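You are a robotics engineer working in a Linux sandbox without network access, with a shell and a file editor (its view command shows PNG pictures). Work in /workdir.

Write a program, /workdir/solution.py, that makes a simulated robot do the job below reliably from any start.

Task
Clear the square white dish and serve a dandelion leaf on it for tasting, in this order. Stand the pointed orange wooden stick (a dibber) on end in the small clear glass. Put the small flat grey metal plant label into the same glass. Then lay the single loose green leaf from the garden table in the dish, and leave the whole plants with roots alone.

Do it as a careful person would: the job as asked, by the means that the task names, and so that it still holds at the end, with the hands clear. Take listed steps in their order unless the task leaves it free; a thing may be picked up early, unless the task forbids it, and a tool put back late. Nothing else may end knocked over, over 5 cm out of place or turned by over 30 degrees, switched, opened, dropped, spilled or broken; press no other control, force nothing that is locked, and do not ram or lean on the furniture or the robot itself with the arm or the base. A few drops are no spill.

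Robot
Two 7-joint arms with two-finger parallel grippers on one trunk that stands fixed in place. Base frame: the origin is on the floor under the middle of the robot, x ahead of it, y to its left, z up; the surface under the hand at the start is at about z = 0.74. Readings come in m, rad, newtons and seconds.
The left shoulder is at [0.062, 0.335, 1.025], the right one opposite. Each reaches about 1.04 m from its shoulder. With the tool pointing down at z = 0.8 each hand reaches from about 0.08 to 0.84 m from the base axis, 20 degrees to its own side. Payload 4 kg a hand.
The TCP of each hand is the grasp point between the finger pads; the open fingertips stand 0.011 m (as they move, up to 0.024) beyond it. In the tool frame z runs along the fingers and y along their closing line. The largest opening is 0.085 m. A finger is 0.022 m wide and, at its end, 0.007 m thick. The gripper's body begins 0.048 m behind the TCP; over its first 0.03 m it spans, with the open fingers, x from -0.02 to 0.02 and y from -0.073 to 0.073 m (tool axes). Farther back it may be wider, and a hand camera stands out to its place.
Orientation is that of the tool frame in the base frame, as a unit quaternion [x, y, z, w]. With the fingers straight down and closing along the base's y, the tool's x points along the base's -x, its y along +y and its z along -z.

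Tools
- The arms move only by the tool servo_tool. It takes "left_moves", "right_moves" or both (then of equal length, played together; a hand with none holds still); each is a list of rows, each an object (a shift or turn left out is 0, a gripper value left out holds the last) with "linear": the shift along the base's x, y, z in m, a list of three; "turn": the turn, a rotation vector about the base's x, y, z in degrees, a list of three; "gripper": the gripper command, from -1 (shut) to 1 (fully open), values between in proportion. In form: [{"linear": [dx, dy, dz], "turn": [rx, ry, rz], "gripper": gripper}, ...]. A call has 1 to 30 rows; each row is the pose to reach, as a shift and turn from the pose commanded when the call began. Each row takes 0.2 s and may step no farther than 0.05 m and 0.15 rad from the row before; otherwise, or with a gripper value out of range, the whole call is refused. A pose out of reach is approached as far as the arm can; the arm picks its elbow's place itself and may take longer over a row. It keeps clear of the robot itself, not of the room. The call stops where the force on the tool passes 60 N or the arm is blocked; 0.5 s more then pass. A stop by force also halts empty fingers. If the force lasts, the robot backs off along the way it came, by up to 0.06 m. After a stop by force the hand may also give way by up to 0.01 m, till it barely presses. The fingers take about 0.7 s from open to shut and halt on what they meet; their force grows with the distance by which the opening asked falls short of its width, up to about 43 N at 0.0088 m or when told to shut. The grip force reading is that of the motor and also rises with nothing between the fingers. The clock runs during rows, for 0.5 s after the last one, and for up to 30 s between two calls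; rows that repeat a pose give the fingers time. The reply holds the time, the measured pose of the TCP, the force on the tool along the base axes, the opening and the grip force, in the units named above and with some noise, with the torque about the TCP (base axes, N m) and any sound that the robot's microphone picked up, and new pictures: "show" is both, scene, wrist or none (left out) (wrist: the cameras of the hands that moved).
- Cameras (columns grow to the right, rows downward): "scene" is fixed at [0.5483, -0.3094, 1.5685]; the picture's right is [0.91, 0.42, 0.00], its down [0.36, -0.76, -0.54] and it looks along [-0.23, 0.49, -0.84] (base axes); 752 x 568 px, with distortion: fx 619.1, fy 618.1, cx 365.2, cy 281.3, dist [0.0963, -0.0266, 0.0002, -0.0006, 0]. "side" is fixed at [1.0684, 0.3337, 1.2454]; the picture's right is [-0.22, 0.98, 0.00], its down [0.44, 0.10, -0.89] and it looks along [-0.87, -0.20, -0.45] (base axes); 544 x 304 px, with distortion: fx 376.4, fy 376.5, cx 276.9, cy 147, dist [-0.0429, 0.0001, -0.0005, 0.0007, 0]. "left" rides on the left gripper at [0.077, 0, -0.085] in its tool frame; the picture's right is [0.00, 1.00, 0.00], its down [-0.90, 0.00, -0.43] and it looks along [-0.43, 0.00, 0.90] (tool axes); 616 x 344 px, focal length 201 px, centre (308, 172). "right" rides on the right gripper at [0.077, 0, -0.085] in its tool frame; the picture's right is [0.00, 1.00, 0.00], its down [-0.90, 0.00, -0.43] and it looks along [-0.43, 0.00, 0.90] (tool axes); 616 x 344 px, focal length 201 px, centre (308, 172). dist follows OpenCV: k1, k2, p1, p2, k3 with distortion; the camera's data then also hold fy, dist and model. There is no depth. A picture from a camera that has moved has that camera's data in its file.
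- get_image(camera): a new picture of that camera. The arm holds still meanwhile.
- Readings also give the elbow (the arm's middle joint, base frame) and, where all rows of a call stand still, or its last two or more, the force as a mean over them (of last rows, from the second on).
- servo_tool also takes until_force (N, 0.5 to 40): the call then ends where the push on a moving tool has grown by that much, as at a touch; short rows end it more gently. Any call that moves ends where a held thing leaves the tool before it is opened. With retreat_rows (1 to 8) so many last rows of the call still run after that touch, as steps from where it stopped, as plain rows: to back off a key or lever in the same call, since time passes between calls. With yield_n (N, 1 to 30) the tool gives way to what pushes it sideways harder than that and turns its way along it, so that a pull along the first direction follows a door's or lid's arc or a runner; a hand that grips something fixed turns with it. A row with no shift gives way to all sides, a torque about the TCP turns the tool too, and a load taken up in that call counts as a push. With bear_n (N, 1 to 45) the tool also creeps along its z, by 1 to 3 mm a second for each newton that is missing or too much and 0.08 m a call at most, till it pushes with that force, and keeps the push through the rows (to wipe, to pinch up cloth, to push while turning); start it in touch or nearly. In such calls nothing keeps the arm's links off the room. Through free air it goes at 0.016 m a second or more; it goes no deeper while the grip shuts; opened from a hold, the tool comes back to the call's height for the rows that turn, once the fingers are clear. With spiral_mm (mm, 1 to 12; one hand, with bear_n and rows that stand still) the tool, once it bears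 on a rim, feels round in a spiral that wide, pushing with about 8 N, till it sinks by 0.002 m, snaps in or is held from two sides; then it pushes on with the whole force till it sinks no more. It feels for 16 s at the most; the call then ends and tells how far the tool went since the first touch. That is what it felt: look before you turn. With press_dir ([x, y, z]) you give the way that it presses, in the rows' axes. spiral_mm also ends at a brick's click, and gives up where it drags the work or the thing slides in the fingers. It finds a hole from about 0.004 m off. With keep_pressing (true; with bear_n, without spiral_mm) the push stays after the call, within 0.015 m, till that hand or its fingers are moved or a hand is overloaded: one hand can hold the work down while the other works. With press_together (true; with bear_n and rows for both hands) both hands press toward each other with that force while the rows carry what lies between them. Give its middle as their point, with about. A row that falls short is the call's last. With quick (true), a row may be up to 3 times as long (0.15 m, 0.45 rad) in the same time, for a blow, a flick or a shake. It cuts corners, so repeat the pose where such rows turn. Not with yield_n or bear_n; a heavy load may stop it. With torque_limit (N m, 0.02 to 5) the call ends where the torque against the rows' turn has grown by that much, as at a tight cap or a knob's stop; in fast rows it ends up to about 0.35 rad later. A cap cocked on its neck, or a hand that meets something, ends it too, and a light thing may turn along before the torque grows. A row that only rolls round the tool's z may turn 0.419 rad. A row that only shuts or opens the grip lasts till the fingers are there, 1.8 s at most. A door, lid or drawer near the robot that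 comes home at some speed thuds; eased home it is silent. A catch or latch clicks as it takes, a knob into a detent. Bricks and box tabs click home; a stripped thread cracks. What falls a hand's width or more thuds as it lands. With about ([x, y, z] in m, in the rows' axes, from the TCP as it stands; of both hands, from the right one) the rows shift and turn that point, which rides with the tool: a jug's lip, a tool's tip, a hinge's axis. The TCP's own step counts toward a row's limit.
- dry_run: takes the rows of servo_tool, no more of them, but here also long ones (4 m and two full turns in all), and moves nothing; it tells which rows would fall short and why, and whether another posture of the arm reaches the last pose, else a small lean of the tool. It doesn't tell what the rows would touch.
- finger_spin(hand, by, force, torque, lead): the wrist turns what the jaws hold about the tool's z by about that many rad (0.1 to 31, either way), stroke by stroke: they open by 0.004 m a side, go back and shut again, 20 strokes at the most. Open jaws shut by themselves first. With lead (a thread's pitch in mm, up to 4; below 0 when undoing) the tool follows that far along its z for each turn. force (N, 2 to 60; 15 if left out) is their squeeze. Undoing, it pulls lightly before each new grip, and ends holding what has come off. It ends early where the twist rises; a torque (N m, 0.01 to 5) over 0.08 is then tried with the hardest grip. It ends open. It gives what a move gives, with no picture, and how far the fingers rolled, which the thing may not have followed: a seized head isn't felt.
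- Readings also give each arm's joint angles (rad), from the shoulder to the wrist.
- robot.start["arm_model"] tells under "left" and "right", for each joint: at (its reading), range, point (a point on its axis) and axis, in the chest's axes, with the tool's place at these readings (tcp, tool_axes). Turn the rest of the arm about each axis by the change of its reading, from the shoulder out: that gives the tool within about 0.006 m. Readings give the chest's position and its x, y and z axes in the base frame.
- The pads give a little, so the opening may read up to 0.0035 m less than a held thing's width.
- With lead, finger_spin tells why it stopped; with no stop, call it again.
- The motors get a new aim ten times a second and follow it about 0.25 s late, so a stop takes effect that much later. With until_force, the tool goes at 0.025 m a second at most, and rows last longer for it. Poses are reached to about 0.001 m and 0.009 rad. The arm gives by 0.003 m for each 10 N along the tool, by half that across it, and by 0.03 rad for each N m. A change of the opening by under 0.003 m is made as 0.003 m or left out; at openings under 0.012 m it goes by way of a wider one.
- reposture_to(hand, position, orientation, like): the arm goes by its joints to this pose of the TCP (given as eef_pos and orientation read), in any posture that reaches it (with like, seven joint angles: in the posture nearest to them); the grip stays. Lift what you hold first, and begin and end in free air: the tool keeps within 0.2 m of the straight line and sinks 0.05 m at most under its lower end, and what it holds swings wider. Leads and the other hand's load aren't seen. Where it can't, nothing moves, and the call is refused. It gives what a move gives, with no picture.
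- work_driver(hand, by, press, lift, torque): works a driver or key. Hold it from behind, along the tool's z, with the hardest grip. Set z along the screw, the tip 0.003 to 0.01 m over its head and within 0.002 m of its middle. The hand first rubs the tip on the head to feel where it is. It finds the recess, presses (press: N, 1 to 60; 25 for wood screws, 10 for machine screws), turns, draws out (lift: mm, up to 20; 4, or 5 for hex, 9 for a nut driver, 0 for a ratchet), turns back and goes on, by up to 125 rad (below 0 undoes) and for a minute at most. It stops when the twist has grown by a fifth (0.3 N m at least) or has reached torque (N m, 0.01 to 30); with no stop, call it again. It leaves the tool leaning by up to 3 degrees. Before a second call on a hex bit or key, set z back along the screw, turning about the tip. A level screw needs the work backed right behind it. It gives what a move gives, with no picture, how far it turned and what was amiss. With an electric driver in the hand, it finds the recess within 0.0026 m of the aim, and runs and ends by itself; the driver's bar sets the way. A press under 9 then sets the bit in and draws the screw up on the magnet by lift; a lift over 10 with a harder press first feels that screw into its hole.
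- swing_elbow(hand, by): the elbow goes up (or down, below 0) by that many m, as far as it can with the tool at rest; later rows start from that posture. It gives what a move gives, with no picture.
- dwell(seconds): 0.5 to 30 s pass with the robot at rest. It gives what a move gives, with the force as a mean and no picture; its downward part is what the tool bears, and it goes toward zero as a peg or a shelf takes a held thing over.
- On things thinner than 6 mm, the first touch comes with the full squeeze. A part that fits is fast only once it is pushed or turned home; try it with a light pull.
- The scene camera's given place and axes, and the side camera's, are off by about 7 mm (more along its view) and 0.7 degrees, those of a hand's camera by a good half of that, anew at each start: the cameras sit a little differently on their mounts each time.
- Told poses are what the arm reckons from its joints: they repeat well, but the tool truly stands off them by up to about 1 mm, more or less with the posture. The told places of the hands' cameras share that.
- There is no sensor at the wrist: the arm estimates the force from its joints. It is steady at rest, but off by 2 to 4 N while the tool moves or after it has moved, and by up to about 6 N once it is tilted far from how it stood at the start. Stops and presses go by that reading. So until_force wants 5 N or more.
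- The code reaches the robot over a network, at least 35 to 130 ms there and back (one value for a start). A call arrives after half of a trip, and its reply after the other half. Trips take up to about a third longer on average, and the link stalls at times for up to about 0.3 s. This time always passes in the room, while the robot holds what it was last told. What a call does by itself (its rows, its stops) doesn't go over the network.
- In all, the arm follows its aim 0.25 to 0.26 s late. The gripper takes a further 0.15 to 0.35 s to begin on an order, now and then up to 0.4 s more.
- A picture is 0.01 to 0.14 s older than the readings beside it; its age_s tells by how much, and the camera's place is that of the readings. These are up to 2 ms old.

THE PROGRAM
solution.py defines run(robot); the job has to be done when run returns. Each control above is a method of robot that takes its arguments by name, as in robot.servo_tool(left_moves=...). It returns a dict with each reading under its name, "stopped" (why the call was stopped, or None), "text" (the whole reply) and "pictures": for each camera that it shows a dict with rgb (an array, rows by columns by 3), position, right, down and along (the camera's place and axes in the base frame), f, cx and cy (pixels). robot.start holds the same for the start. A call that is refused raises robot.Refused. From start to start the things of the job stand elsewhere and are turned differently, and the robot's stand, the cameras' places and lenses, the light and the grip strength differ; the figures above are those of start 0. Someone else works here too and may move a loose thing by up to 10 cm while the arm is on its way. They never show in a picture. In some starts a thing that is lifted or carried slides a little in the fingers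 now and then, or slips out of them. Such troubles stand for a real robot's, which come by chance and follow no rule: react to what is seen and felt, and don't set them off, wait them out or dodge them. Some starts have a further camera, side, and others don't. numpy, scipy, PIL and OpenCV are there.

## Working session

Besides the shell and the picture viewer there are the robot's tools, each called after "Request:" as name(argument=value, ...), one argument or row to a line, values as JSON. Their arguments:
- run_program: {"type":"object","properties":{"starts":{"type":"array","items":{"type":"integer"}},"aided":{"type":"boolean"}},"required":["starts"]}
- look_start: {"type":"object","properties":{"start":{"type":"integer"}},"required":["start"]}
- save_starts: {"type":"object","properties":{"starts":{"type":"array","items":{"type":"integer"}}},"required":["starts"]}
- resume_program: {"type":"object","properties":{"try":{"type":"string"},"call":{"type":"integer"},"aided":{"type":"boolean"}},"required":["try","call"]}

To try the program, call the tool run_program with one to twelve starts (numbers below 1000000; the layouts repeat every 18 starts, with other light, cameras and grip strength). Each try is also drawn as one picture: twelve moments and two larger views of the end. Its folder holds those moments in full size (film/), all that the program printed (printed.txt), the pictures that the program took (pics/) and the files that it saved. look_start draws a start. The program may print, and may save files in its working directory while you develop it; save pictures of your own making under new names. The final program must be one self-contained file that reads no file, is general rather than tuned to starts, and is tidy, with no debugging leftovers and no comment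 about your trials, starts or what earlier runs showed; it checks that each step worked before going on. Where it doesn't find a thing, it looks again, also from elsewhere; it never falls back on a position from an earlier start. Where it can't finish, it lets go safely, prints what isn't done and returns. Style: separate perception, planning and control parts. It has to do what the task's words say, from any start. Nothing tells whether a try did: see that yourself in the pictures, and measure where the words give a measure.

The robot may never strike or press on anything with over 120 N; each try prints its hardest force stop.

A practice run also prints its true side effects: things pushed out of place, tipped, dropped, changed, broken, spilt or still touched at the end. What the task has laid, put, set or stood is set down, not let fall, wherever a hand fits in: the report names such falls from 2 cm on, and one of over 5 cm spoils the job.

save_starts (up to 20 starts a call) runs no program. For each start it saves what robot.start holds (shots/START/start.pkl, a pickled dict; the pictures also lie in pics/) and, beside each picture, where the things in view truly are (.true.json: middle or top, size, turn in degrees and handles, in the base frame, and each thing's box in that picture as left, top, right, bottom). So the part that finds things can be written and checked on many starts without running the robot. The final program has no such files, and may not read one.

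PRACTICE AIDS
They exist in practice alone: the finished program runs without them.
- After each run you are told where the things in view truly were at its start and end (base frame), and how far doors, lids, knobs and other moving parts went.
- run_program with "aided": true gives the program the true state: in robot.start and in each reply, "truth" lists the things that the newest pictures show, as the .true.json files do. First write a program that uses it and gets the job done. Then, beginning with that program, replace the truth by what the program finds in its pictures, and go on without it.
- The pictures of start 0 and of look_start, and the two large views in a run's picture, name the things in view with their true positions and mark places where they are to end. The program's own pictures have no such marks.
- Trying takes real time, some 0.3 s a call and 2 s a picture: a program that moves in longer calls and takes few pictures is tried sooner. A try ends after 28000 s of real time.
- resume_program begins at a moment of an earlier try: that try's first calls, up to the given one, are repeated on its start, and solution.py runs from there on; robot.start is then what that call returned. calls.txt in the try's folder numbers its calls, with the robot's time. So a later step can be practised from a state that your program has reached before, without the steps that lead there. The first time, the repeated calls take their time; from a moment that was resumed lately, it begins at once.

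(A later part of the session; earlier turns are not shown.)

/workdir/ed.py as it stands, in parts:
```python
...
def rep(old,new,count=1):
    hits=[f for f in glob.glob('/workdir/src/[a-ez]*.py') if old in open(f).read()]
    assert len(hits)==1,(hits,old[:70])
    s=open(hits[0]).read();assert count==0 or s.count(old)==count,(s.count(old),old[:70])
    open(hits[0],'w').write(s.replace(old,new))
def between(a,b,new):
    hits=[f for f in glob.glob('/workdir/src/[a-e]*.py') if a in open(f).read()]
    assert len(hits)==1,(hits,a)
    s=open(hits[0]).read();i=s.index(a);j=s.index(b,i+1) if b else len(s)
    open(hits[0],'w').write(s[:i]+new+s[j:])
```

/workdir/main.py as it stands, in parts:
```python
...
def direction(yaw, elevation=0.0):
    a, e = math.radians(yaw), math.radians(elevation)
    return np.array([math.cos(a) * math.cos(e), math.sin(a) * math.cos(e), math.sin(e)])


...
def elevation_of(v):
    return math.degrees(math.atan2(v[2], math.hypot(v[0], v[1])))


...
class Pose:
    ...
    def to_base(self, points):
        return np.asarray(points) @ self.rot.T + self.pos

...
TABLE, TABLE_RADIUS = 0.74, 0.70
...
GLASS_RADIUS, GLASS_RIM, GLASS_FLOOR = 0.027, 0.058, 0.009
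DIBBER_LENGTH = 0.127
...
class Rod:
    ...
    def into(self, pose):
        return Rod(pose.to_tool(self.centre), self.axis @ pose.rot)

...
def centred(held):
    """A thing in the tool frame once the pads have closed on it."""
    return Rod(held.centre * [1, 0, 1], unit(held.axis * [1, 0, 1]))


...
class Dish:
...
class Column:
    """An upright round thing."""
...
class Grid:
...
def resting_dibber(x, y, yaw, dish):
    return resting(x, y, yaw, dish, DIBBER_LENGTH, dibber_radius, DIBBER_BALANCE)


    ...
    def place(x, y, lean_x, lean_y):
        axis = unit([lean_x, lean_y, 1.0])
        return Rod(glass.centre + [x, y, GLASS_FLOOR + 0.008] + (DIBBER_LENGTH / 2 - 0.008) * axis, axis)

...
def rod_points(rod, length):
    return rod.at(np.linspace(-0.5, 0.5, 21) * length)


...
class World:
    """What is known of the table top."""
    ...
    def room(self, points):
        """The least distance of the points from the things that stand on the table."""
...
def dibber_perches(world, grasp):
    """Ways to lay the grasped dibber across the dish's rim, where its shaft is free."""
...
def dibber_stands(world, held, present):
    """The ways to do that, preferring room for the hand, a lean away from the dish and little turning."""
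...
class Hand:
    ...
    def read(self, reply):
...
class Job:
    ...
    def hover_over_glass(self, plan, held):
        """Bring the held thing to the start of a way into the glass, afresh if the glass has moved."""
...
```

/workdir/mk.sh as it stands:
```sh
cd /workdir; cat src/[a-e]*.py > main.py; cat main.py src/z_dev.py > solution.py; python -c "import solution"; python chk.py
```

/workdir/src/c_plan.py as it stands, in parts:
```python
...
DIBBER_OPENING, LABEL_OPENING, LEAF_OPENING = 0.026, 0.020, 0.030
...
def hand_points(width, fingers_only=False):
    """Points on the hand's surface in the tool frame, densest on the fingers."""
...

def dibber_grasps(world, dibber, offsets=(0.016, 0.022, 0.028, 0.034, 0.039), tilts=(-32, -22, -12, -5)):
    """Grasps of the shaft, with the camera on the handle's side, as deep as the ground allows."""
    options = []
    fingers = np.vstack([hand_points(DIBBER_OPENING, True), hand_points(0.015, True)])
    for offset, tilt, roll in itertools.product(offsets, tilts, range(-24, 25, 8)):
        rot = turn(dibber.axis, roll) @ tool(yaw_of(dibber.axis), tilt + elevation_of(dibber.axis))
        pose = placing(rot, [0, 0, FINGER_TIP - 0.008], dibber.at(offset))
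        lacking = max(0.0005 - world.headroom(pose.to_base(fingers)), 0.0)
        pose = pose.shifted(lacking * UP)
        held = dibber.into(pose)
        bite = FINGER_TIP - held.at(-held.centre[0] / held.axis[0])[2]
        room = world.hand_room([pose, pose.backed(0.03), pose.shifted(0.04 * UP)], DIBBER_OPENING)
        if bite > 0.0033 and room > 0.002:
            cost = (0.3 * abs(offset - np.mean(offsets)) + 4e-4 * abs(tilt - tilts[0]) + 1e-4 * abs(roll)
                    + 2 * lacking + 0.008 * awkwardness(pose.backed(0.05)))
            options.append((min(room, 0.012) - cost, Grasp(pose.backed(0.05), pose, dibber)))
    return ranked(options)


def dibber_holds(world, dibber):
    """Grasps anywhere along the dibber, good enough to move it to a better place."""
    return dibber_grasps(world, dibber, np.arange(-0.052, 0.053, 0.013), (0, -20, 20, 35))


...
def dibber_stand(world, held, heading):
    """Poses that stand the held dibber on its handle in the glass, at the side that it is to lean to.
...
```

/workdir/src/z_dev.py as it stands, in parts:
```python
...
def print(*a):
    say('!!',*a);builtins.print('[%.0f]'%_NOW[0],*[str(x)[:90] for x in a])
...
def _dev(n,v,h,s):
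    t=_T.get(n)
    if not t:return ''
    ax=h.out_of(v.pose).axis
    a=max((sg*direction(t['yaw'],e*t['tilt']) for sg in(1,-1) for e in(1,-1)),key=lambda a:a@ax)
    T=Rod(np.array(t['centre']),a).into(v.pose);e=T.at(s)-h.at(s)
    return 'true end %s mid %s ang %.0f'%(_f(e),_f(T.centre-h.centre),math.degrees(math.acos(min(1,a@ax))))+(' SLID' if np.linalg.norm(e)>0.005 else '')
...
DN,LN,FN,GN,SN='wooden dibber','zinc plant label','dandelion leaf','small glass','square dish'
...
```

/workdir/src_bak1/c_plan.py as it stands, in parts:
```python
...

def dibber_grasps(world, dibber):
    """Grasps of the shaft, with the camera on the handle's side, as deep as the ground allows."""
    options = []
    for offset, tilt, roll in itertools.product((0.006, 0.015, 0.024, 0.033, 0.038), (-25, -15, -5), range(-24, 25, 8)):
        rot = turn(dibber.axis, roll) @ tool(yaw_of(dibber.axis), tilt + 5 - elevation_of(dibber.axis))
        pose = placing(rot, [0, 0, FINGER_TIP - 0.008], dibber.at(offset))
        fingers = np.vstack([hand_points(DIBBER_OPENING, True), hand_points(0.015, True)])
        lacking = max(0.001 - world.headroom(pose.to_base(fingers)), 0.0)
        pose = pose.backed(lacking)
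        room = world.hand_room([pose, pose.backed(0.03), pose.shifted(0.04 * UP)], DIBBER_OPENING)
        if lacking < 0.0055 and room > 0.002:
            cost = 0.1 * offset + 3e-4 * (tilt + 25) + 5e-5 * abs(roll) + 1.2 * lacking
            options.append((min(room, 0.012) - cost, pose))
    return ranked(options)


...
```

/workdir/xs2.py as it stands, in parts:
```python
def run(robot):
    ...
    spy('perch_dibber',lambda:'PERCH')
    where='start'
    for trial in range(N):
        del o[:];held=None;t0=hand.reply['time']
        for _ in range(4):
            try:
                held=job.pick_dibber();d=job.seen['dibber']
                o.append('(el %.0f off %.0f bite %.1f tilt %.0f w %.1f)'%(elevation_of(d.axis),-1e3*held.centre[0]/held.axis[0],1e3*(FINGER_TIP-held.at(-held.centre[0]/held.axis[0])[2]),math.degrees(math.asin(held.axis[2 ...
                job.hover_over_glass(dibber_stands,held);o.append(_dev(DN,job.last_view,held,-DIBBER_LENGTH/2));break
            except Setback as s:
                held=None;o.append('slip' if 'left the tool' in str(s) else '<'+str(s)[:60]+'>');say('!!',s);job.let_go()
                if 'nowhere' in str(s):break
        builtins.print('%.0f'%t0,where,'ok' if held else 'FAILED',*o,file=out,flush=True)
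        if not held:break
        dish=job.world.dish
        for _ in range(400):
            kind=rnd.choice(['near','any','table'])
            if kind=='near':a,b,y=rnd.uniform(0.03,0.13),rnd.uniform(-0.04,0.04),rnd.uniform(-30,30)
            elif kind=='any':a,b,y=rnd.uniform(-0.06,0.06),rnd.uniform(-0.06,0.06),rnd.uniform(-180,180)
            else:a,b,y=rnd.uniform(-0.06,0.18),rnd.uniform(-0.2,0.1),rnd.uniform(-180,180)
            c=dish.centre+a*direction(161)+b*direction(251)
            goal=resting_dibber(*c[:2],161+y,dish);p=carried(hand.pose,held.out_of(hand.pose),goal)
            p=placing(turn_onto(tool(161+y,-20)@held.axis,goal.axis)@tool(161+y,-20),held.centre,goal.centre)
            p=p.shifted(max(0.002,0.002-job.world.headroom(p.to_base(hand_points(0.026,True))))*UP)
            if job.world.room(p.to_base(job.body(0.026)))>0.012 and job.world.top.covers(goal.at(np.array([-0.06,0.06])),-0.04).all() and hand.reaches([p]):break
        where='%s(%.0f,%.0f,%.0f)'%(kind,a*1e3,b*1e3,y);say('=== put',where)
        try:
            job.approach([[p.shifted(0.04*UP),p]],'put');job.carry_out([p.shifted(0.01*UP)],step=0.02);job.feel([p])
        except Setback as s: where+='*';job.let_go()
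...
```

```bash
cd /workdir && cp -r src src_bak5 && cat ed.py && cat > e1.py <<'EOF'
from ed import *
between('def dibber_grasps(world, dibber, offsets', '    options = []\n    fingers = np.vstack([hand_points(DIBBER_OPENING, True), hand_points(0.015, True)])',
'''def dibber_holds(world, dibber, offsets=tuple(np.arange(-0.052, 0.053, 0.013)), tilts=(0, -20, 20, 35)):
    """Grasps along the dibber, as deep as the ground allows; any of them is good enough to move it."""
''')
rep('''def dibber_holds(world, dibber):
    """Grasps anywhere along the dibber, good enough to move it to a better place."""
    return dibber_grasps(world, dibber, np.arange(-0.052, 0.053, 0.013), (0, -20, 20, 35))
''','''def dibber_grasps(world, dibber):
    """Grasps of the shaft that keep the camera, on the handle's side, off the table when the dibber is upright."""
    def keeps_clear(grasp):
        stand = dibber_stand(world, centred(dibber.into(grasp.pose)), 180)[2]
        return stand.to_base(hand_points(0.03))[:, 2].min() > TABLE + 0.019

    holds = dibber_holds(world, dibber, (0.016, 0.022, 0.028, 0.034, 0.039), (-32, -22, -12, -5))
    return list(filter(keeps_clear, holds))
''')
EOF
sed -n 1,30p ed.py
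```

```text
import glob
def rep(old,new,count=1):
    hits=[f for f in glob.glob('/workdir/src/[a-ez]*.py') if old in open(f).read()]
    assert len(hits)==1,(hits,old[:70])
    s=open(hits[0]).read();assert count==0 or s.count(old)==count,(s.count(old),old[:70])
    open(hits[0],'w').write(s.replace(old,new))
def between(a,b,new):
    hits=[f for f in glob.glob('/workdir/src/[a-e]*.py') if a in open(f).read()]
    assert len(hits)==1,(hits,a)
    s=open(hits[0]).read();i=s.index(a);j=s.index(b,i+1) if b else len(s)
    open(hits[0],'w').write(s[:i]+new+s[j:])
import glob
def rep(old,new,count=1):
    hits=[f for f in glob.glob('/workdir/src/[a-ez]*.py') if old in open(f).read()]
    assert len(hits)==1,(hits,old[:70])
    s=open(hits[0]).read();assert count==0 or s.count(old)==count,(s.count(old),old[:70])
    open(hits[0],'w').write(s.replace(old,new))
def between(a,b,new):
    hits=[f for f in glob.glob('/workdir/src/[a-e]*.py') if a in open(f).read()]
    assert len(hits)==1,(hits,a)
    s=open(hits[0]).read();i=s.index(a);j=s.index(b,i+1) if b else len(s)
    open(hits[0],'w').write(s[:i]+new+s[j:])
```

```bash
cd /workdir && python e1.py && sh mk.sh && cat > t26.py <<'EOF'
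import main as M, numpy as np, random, time
from main import *
dish=Dish(np.array([0.527,0.191,TABLE]),71.)
obs=[Column(np.array([0.506,0.086,TABLE]),0.036,0.079),Column(np.array([0.76,0.05,TABLE]),0.024,1.5)]
w=World(obs,None,dish,Column(np.array([0.313,0.055,TABLE]),GLASS_RADIUS,GLASS_RIM))
d=resting_dibber(0.408,0.22,170,dish)
for g in dibber_holds(w,d,(0.016, 0.022, 0.028, 0.034, 0.039), (-32, -22, -12, -5))[:6]:
    h=centred(d.into(g.pose));st=dibber_stand(w,h,180)[2]
    print('off %.0f tilt %.0f low %.1f n %d'%(-1e3*h.centre[0]/h.axis[0],np.degrees(np.arcsin(h.axis[2])),1e3*(st.to_base(hand_points(.03))[:,2].min()-TABLE),len(dibber_stands(w,h,180))))
print(len(dibber_grasps(w,d)))
rnd=random.Random(1);c={'grasp':0,'perch':0,'none':0,'bad':0};none=[]
for i in range(400):
    kind=rnd.choice(['near','any','table'])
    if kind=='near':a,b,y=rnd.uniform(0.03,0.13),rnd.uniform(-0.04,0.04),rnd.uniform(-30,30)
    elif kind=='any':a,b,y=rnd.uniform(-0.06,0.06),rnd.uniform(-0.06,0.06),rnd.uniform(-180,180)
    else:a,b,y=rnd.uniform(-0.06,0.18),rnd.uniform(-0.2,0.1),rnd.uniform(-180,180)
    p=dish.centre+a*direction(161)+b*direction(251);d=resting_dibber(*p[:2],161+y,dish)
    if w.room(rod_points(d,DIBBER_LENGTH))<0.009:continue
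    g=dibber_grasps(w,d)
    if g:
        c['grasp']+=1
        if not dibber_stands(w,centred(d.into(g[0].pose)),180):c['bad']+=1
    else:
        h=dibber_holds(w,d)
        if h and dibber_perches(w,h[0]):c['perch']+=1;print('perch',kind,'%.0f %.0f %.0f'%(a*1e3,b*1e3,y))
        else:c['none']+=1;print('NONE',kind,'%.0f %.0f %.0f'%(a*1e3,b*1e3,y),len(h),'el %.0f'%elevation_of(d.axis))
print(c)
EOF
time python t26.py
```

```text
unused: [] []
long: []
off 27 tilt -5 low 22.4 n 19
off 22 tilt -5 low 16.5 n 19
off 16 tilt -5 low 10.5 n 0
off 33 tilt -5 low 28.4 n 19
off 38 tilt -5 low 33.3 n 19
off 15 tilt -5 low 10.6 n 0
7
perch any 13 32 70
NONE table -7 -69 -2 0 el -3
perch any -45 -20 80
NONE table 25 73 57 22 el -15
perch table -43 60 -17
perch table -37 -86 17
perch any -2 35 156
perch any 35 37 171
perch table -27 -50 26
perch any 12 2 157
perch any -21 51 164
perch any 17 -31 -158
perch table -22 -89 8
perch any -2 50 154
perch any -4 58 12
perch any -34 -36 -2
perch any 40 29 178
NONE table 62 84 -83 0 el -3
perch any 36 38 -92
perch any -7 24 49
perch any -32 -55 6
perch table -41 -81 -13
perch table 82 -15 92
perch any -34 39 14
perch table 60 97 121
{'grasp': 342, 'perch': 22, 'none': 3, 'bad': 0}
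real	3m29.959s
user	2m53.923s
sys	0m0.213s
```

```bash
cd /workdir && python - <<'EOF'
s=open('xs2.py').read()
s=s.replace("""            c=dish.centre+a*direction(161)""","""            if P:kind='fix';a,b,y=P.pop(0);a/=1e3;b/=1e3
            c=dish.centre+a*direction(161)""")
s=s.replace("N=20","N=9\nP=[(13,32,70),(-2,35,156),(12,2,157),(40,29,178),(-34,39,14),(-7,24,49),(17,-31,-158),(-4,58,12),(36,38,-92),(82,-15,92),(120,14,8)]")
s=s.replace("job.hover_over_glass(dibber_stands,held);o.append(_dev(DN,job.last_view,held,-DIBBER_LENGTH/2));break","job.hover_over_glass(dibber_stands,held);o.append(_dev(DN,job.last_view,held,0).split('mid')[1].split('ang')[0]);break")
open('xs3.py','w').write(s)
EOF
cat main.py xs3.py src/z_dev.py > solution.py; python -c "import solution"
```

```text
(no output)
```

Request:
run_program(
  starts=[216,220],
  aided=true,
)

```text
start 216: the program ran to its end; ended at 224 s after 122 calls; force stops 0; side effects: none; picture: runs/056_start216/film.png
truly, at the start (base frame, m): wooden dibber middle [0.48, 0.163, 0.76], turned 161.0 degrees; small glass top [0.343, 0.22, 0.749], turned -33.0 degrees; zinc plant label middle [0.514, 0.171, 0.747], turned -22.0 degrees; dandelion leaf middle [0.47, -0.121, 0.741], its own corners [[0.418, -0.068, 0.741], [0.481, -0.165, 0.743], [0.514, -0.154, 0.743], [0.423, -0.064, 0.741]], 100% lying open; dish top [0.527, 0.191, 0.746], turned 71.0 degrees; twine spool middle [0.506, 0.086, 0.778], turned 90.0 degrees; twine end middle [0.552, 0.082, 0.752]; small glass middle [0.343, 0.22, 0.769], turned -33.0 degrees; short twine middle [0.591, 0.027, 0.741]; wooden salad bowl middle [0.715, 0.51, 0.795], turned 90.0 degrees; square dish middle [0.527, 0.191, 0.749],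 turned 71.0 degrees; twine coil middle [0.592, 0.114, 0.742]; cigarette stub middle [0.661, 0.096, 0.76], turned 98.0 degrees; cigarette stub middle [0.668, 0.086, 0.753], turned 170.0 degrees; cigarette stub middle [0.675, 0.098, 0.76], turned 78.0 degrees; cigarette stub middle [0.667, 0.108, 0.753], turned 174.0 degrees
truly, at the end (base frame, m): wooden dibber middle [0.457, 0.229, 0.748], turned -107.0 degrees; small glass top [0.343, 0.22, 0.749], turned -33.0 degrees; zinc plant label middle [0.514, 0.171, 0.747], turned -22.0 degrees; dandelion leaf middle [0.47, -0.121, 0.741], its own corners [[0.418, -0.068, 0.741], [0.481, -0.165, 0.743], [0.514, -0.154, 0.743], [0.423, -0.064, 0.741]], 100% lying open; dish top [0.527, 0.191, 0.746], turned 71.0 degrees; twine spool middle [0.506, 0.086, 0.778], turned 90.0 degrees; small glass middle [0.343, 0.22, 0.769], turned -33.0 degrees; square dish middle [0.527, 0.191, 0.748], turned 71.0 degrees; twine end middle [0.552, 0.082, 0.752]; twine coil middle [0.592, 0.114, 0.742]; short twine middle [0.591, 0.027, 0.741]; cigarette stub middle [0.661, 0.096, 0.76], turned 98.0 degrees; cigarette stub middle [0.667, 0.108, 0.753], turned 174.0 degrees; cigarette stub middle [0.672, 0.119, 0.753], turned -178.0 degrees; cigarette stub middle [0.675, 0.098, 0.76], turned 78.0 degrees; ashtray middle [0.67, 0.102, 0.753], turned 90.0 degrees

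start 220: the program ran to its end; ended at 575 s after 317 calls; force stops 0; side effects: none; picture: runs/056_start220/film.png
truly, at the start (base frame, m): wooden dibber middle [0.48, 0.163, 0.76], turned 161.0 degrees; small glass top [0.313, 0.055, 0.749], turned 9.0 degrees; zinc plant label middle [0.514, 0.171, 0.747], turned -22.0 degrees; dandelion leaf middle [0.47, -0.121, 0.741], its own corners [[0.418, -0.068, 0.741], [0.481, -0.165, 0.743], [0.514, -0.154, 0.743], [0.423, -0.064, 0.741]], 100% lying open; dish top [0.527, 0.191, 0.746], turned 71.0 degrees; chopping board middle [0.714, -0.16, 0.744], turned -48.0 degrees; short twine middle [0.591, 0.027, 0.741]; twine spool middle [0.506, 0.086, 0.778], turned 90.0 degrees; twine end middle [0.552, 0.082, 0.752]; square dish middle [0.527, 0.191, 0.749], turned 71.0 degrees; cigarette stub middle [0.661, 0.096, 0.76], turned 98.0 degrees; cigarette stub middle [0.668, 0.086, 0.753], turned 170.0 degrees; small glass middle [0.313, 0.055, 0.769], turned 9.0 degrees; twine coil middle [0.592, 0.114, 0.742]; cigarette stub middle [0.675, 0.098, 0.76], turned 78.0 degrees; cigarette stub middle [0.674, 0.097, 0.753], turned -174.0 degrees
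truly, at the end (base frame, m): wooden dibber middle [0.508, 0.202, 0.758], turned 17.0 degrees; small glass top [0.313, 0.055, 0.749], turned 9.0 degrees; zinc plant label middle [0.512, 0.171, 0.747], turned -24.0 degrees; dandelion leaf middle [0.47, -0.121, 0.741], its own corners [[0.418, -0.068, 0.741], [0.481, -0.165, 0.743], [0.514, -0.154, 0.743], [0.423, -0.064, 0.741]], 100% lying open; dish top [0.525, 0.191, 0.746], turned 70.0 degrees; square dish middle [0.525, 0.191, 0.749], turned 70.0 degrees; twine coil middle [0.592, 0.114, 0.742]; twine spool middle [0.506, 0.086, 0.778], turned 90.0 degrees; twine end middle [0.552, 0.082, 0.752]; cigarette stub middle [0.661, 0.096, 0.76], turned 98.0 degrees; ashtray middle [0.67, 0.102, 0.753], turned 90.0 degrees; cigarette stub middle [0.675, 0.098, 0.76], turned 78.0 degrees; cigarette stub middle [0.668, 0.086, 0.753], turned 170.0 degrees; short twine middle [0.591, 0.027, 0.741]; dandelion flower middle [0.78, 0.175, 0.748], turned 125.0 degrees; dandelion flower middle [0.788, 0.298, 0.748], turned 124.0 degrees
```

```bash
cd /workdir && for s in 216 220; do echo == $s; cat runs/056_start$s/trials.txt | cut -c1-330; done
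```

```text
== 216
52 start ok (el 6 off 34 bite 7.7 tilt -32 w 13.6)  (-1.5,0.9,0.3) 
91 fix(17,-31,-158)* ok (el 6 off 34 bite 7.8 tilt -32 w 13.6)  (-1.7,1.0,-0.6) 
147 fix(36,38,-92) ok (el -10 off 15 bite 4.4 tilt -12 w 14.8)  (-0.0,-0.6,1.0) 
189 fix(82,-15,92) FAILED PERCH <there is no clear way to the dibber> PERCH <there is no clear way to the dibber> PERCH <there is no clear way to the dibber> PERCH <there is no clear way to the dibber>
== 220
52 start ok (el 6 off 34 bite 7.6 tilt -32 w 13.6)  (0.1,0.3,0.1) 
94 fix(17,-31,-158)* ok (el 6 off 34 bite 8.0 tilt -32 w 13.6)  (0.4,-0.1,0.2) 
152 fix(36,38,-92) ok PERCH (el 7 off 28 bite 7.7 tilt -32 w 14.0)  (0.0,-1.5,-1.4) 
234 fix(82,-15,92) ok PERCH (el 5 off 39 bite 6.9 tilt -22 w 14.0)  (-1.1,-0.6,-1.4) 
322 near(33,-25,25) ok (el 5 off 38 bite 7.0 tilt -22 w 13.2)  (0.7,-0.5,-0.3) 
372 table(87,-58,-141) ok PERCH (el 5 off 38 bite 6.2 tilt -32 w 13.2)  (-0.7,-0.7,-1.7) 
455 any(-12,-15,-74) ok (el 4 off 22 bite 7.3 tilt -32 w 14.4)  (-0.0,-0.5,-0.1) 
493 any(-35,-42,-56) ok (el -2 off 34 bite 7.9 tilt -32 w 14.4)  (0.5,-0.9,0.0) 
532 any(-7,-56,-127) ok (el 9 off 28 bite 7.6 tilt -32 w 14.0)  (-0.8,-0.1,-0.7) 
```

```bash
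cd /workdir && grep -n "=== put" runs/056_start216/out.txt; awk '/=== put fix\(82/{f=1} f' runs/056_start216/out.txt | head -30 | cut -c1-200; echo; awk '/=== put fix\(82/{f=1} f' runs/056_start220/out.txt | head -24 | cut -c1-200
```

```text
24:[ 77.2 c39] === put fix(17,-31,-158)
49:[133.0 c70] === put fix(36,38,-92)
69:[173.8 c94] === put fix(82,-15,92)
[173.8 c94] === put fix(82,-15,92)
[182.4 c97] chose put (449.7,214.2,784.0) h253 z(0.07,0.24,-0.97) room 29.8
[185.2 c99]    servo (449.6,214.5,784.4) w 0.0148 gf 35.7 F [-0.8, -1.4, 2.6] 
[185.9 c100] inhand rel dibber true end (-5.2,0.3,-38.9) mid (-0.5,0.5,1.3) ang 37 SLID
[187.7 c101]    servo (449.8,214.3,783.7) w 0.0244 gf 0.1 F [-1.0, -1.6, 3.2] 
[190.6 c104] chose a viewpoint (443.3,193.2,862.1) h253 z(0.05,0.17,-0.98) room 54.9
[191.3 c105] find_dish 0.3s (528.2,193.3,740.0) 71.1 c0.91 | T (527,191,748) 71.0 1 
[191.3 c105] find_lying_dibber 2.9s (458.1,231.6,747.5) yaw -107.1 el -2.6 c0.77 | T (457,229,748) -107.0 45 
[191.3 c105] dibber_grasps 0.2s 0
[191.3 c105] !! there is no clear way to the dibber
[196.6 c106]    servo (443.6,193.9,862.0) w 0.0853 gf 0.1 F [1.7, -1.6, -1.2] 
[199.3 c109] chose a viewpoint (445.8,191.5,862.1) h253 z(0.05,0.17,-0.98) room 53.2
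[200.1 c110] find_dish 0.3s (527.9,193.2,740.0) 71.3 c0.92 | T (527,191,748) 71.0 1 
[200.1 c110] find_lying_dibber 2.9s (458.0,231.3,747.5) yaw -107.4 el -2.6 c0.76 | T (457,229,748) -107.0 45 
[200.1 c110] dibber_grasps 0.2s 0
[200.1 c110] !! there is no clear way to the dibber
[205.2 c111]    servo (445.3,191.6,862.5) w 0.0853 gf 0.0 F [0.0, -2.9, 0.9] 
[208.2 c114] chose a viewpoint (445.5,191.3,862.1) h253 z(0.05,0.17,-0.98) room 52.9
[208.9 c115] find_dish 0.3s (528.1,193.0,740.0) 71.3 c0.92 | T (527,191,748) 71.0 1 
[208.9 c115] find_lying_dibber 2.8s (458.2,231.2,747.5) yaw -107.4 el -2.6 c0.75 | T (457,229,748) -107.0 45 
[208.9 c115] dibber_grasps 0.2s 0
[208.9 c115] !! there is no clear way to the dibber
[214.1 c116]    servo (445.5,191.9,862.4) w 0.0853 gf 0.0 F [-0.2, -2.2, 0.2] 
[217.0 c119] chose a viewpoint (445.7,191.2,862.1) h253 z(0.05,0.17,-0.98) room 52.8
[217.8 c120] find_dish 0.3s (528.3,193.3,740.0) 71.2 c0.91 | T (527,191,748) 71.0 1 
[217.8 c120] find_lying_dibber 2.8s (458.4,231.1,747.5) yaw -107.5 el -2.6 c0.74 | T (457,229,748) -107.0 45 
[217.8 c120] dibber_grasps 0.2s 0
[217.8 c120] !! there is no clear way to the dibber
[222.9 c121]    servo (445.4,191.1,861.5) w 0.0853 gf 0.1 F [-0.4, -2.8, 0.4] 

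[219.8 c115] === put fix(82,-15,92)
[227.6 c118] chose put (442.8,197.8,784.0) h253 z(0.17,0.54,-0.82) room 12.9
[230.3 c120]    servo (442.8,197.5,784.4) w 0.014 gf 22.9 F [0.2, 1.0, 1.5] 
[231.1 c121] inhand rel dibber true end (-16.7,-0.5,-87.1) mid (0.2,-0.4,-1.8) ang 86 SLID
[232.9 c122]    servo (442.8,197.4,784.5) w 0.024 gf 0.0 F [0.3, 1.0, 1.7] 
[236.3 c125] chose a viewpoint (441.4,193.1,862.1) h253 z(0.05,0.17,-0.98) room 57.1
[237.1 c126] find_dish 0.3s (526.4,192.6,740.0) 71.1 c0.94 | T (527,191,749) 71.0 1 
[237.1 c126] find_lying_dibber 2.6s (450.2,228.6,747.5) yaw -107.5 el -2.6 c0.78 | T (451,227,748) -107.0 90 
[237.1 c126] dibber_grasps 0.2s 0
[243.5 c128] chose the dibber (461.4,278.8,769.8) h252 z(0.28,-0.04,-0.96) room 118.2
[244.3 c129] find_dish 0.4s (527.6,192.7,740.0) 71.0 c0.99 | T (527,191,749) 71.0 1 
[244.3 c129] find_lying_dibber 2.6s (450.7,227.6,747.5) yaw -107.4 el -2.6 c0.78 | T (451,227,748) -107.0 90 
[251.4 c132]    servo (461.7,278.2,769.6) w 0.0256 gf 0.0 F [-0.4, 0.4, 0.5] 
[253.2 c133]    servo (461.7,278.2,769.8) w 0.0196 gf 22.9 F [-0.4, 0.4, 0.7] 
[254.8 c134] dibber_grasps 0.2s 59
[254.8 c134] dibber_grasps 0.3s 112
[254.8 c134] dibber_grasps 0.2s 39
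[254.8 c134] dibber_grasps 0.3s 102
[254.8 c134] dibber_grasps 0.2s 39
[254.8 c134] dibber_grasps 0.2s 102
[254.8 c134] dibber_grasps 0.2s 59
[254.8 c134] dibber_grasps 0.2s 112
[254.8 c134] dibber_grasps 0.2s 39
[254.8 c134] dibber_grasps 0.2s 102
```

```bash
cd /workdir && cat > e1.py <<'EOF'
from ed import *
rep("offsets=tuple(np.arange(-0.052, 0.053, 0.013))","offsets=tuple(np.linspace(-0.06, 0.06, 11))")
EOF
python e1.py && sh mk.sh && cat > t27.py <<'EOF'
from main import *
dish=Dish(np.array([0.527,0.191,TABLE]),71.)
obs=[Column(np.array([0.506,0.086,TABLE]),0.036,0.079),Column(np.array([0.76,0.05,TABLE]),0.024,1.5)]
w=World(obs,None,dish,Column(np.array([0.343,0.22,TABLE]),GLASS_RADIUS,GLASS_RIM))
for a in (72,76,80,84,88,92):
  row=[]
  for b in (-30,-15,0,15,30):
    p=dish.centre+a*1e-3*direction(161)+b*1e-3*direction(251);d=resting_dibber(*p[:2],253,dish)
    h=dibber_holds(w,d);row.append((len(h),len(dibber_perches(w,h[0])) if h else 0))
  print(a,row)
EOF
time python t27.py
```

```text
unused: [] []
long: []
72 [(18, 17), (10, 16), (0, 0), (0, 0), (0, 0)]
76 [(18, 17), (10, 16), (0, 0), (0, 0), (0, 0)]
80 [(18, 17), (10, 16), (0, 0), (0, 0), (0, 0)]
84 [(23, 18), (11, 16), (4, 14), (2, 14), (2, 14)]
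88 [(30, 18), (30, 18), (30, 18), (31, 18), (32, 18)]
92 [(42, 18), (42, 18), (42, 18), (42, 18), (42, 18)]
real	0m54.482s
user	0m54.616s
sys	0m0.052s
```

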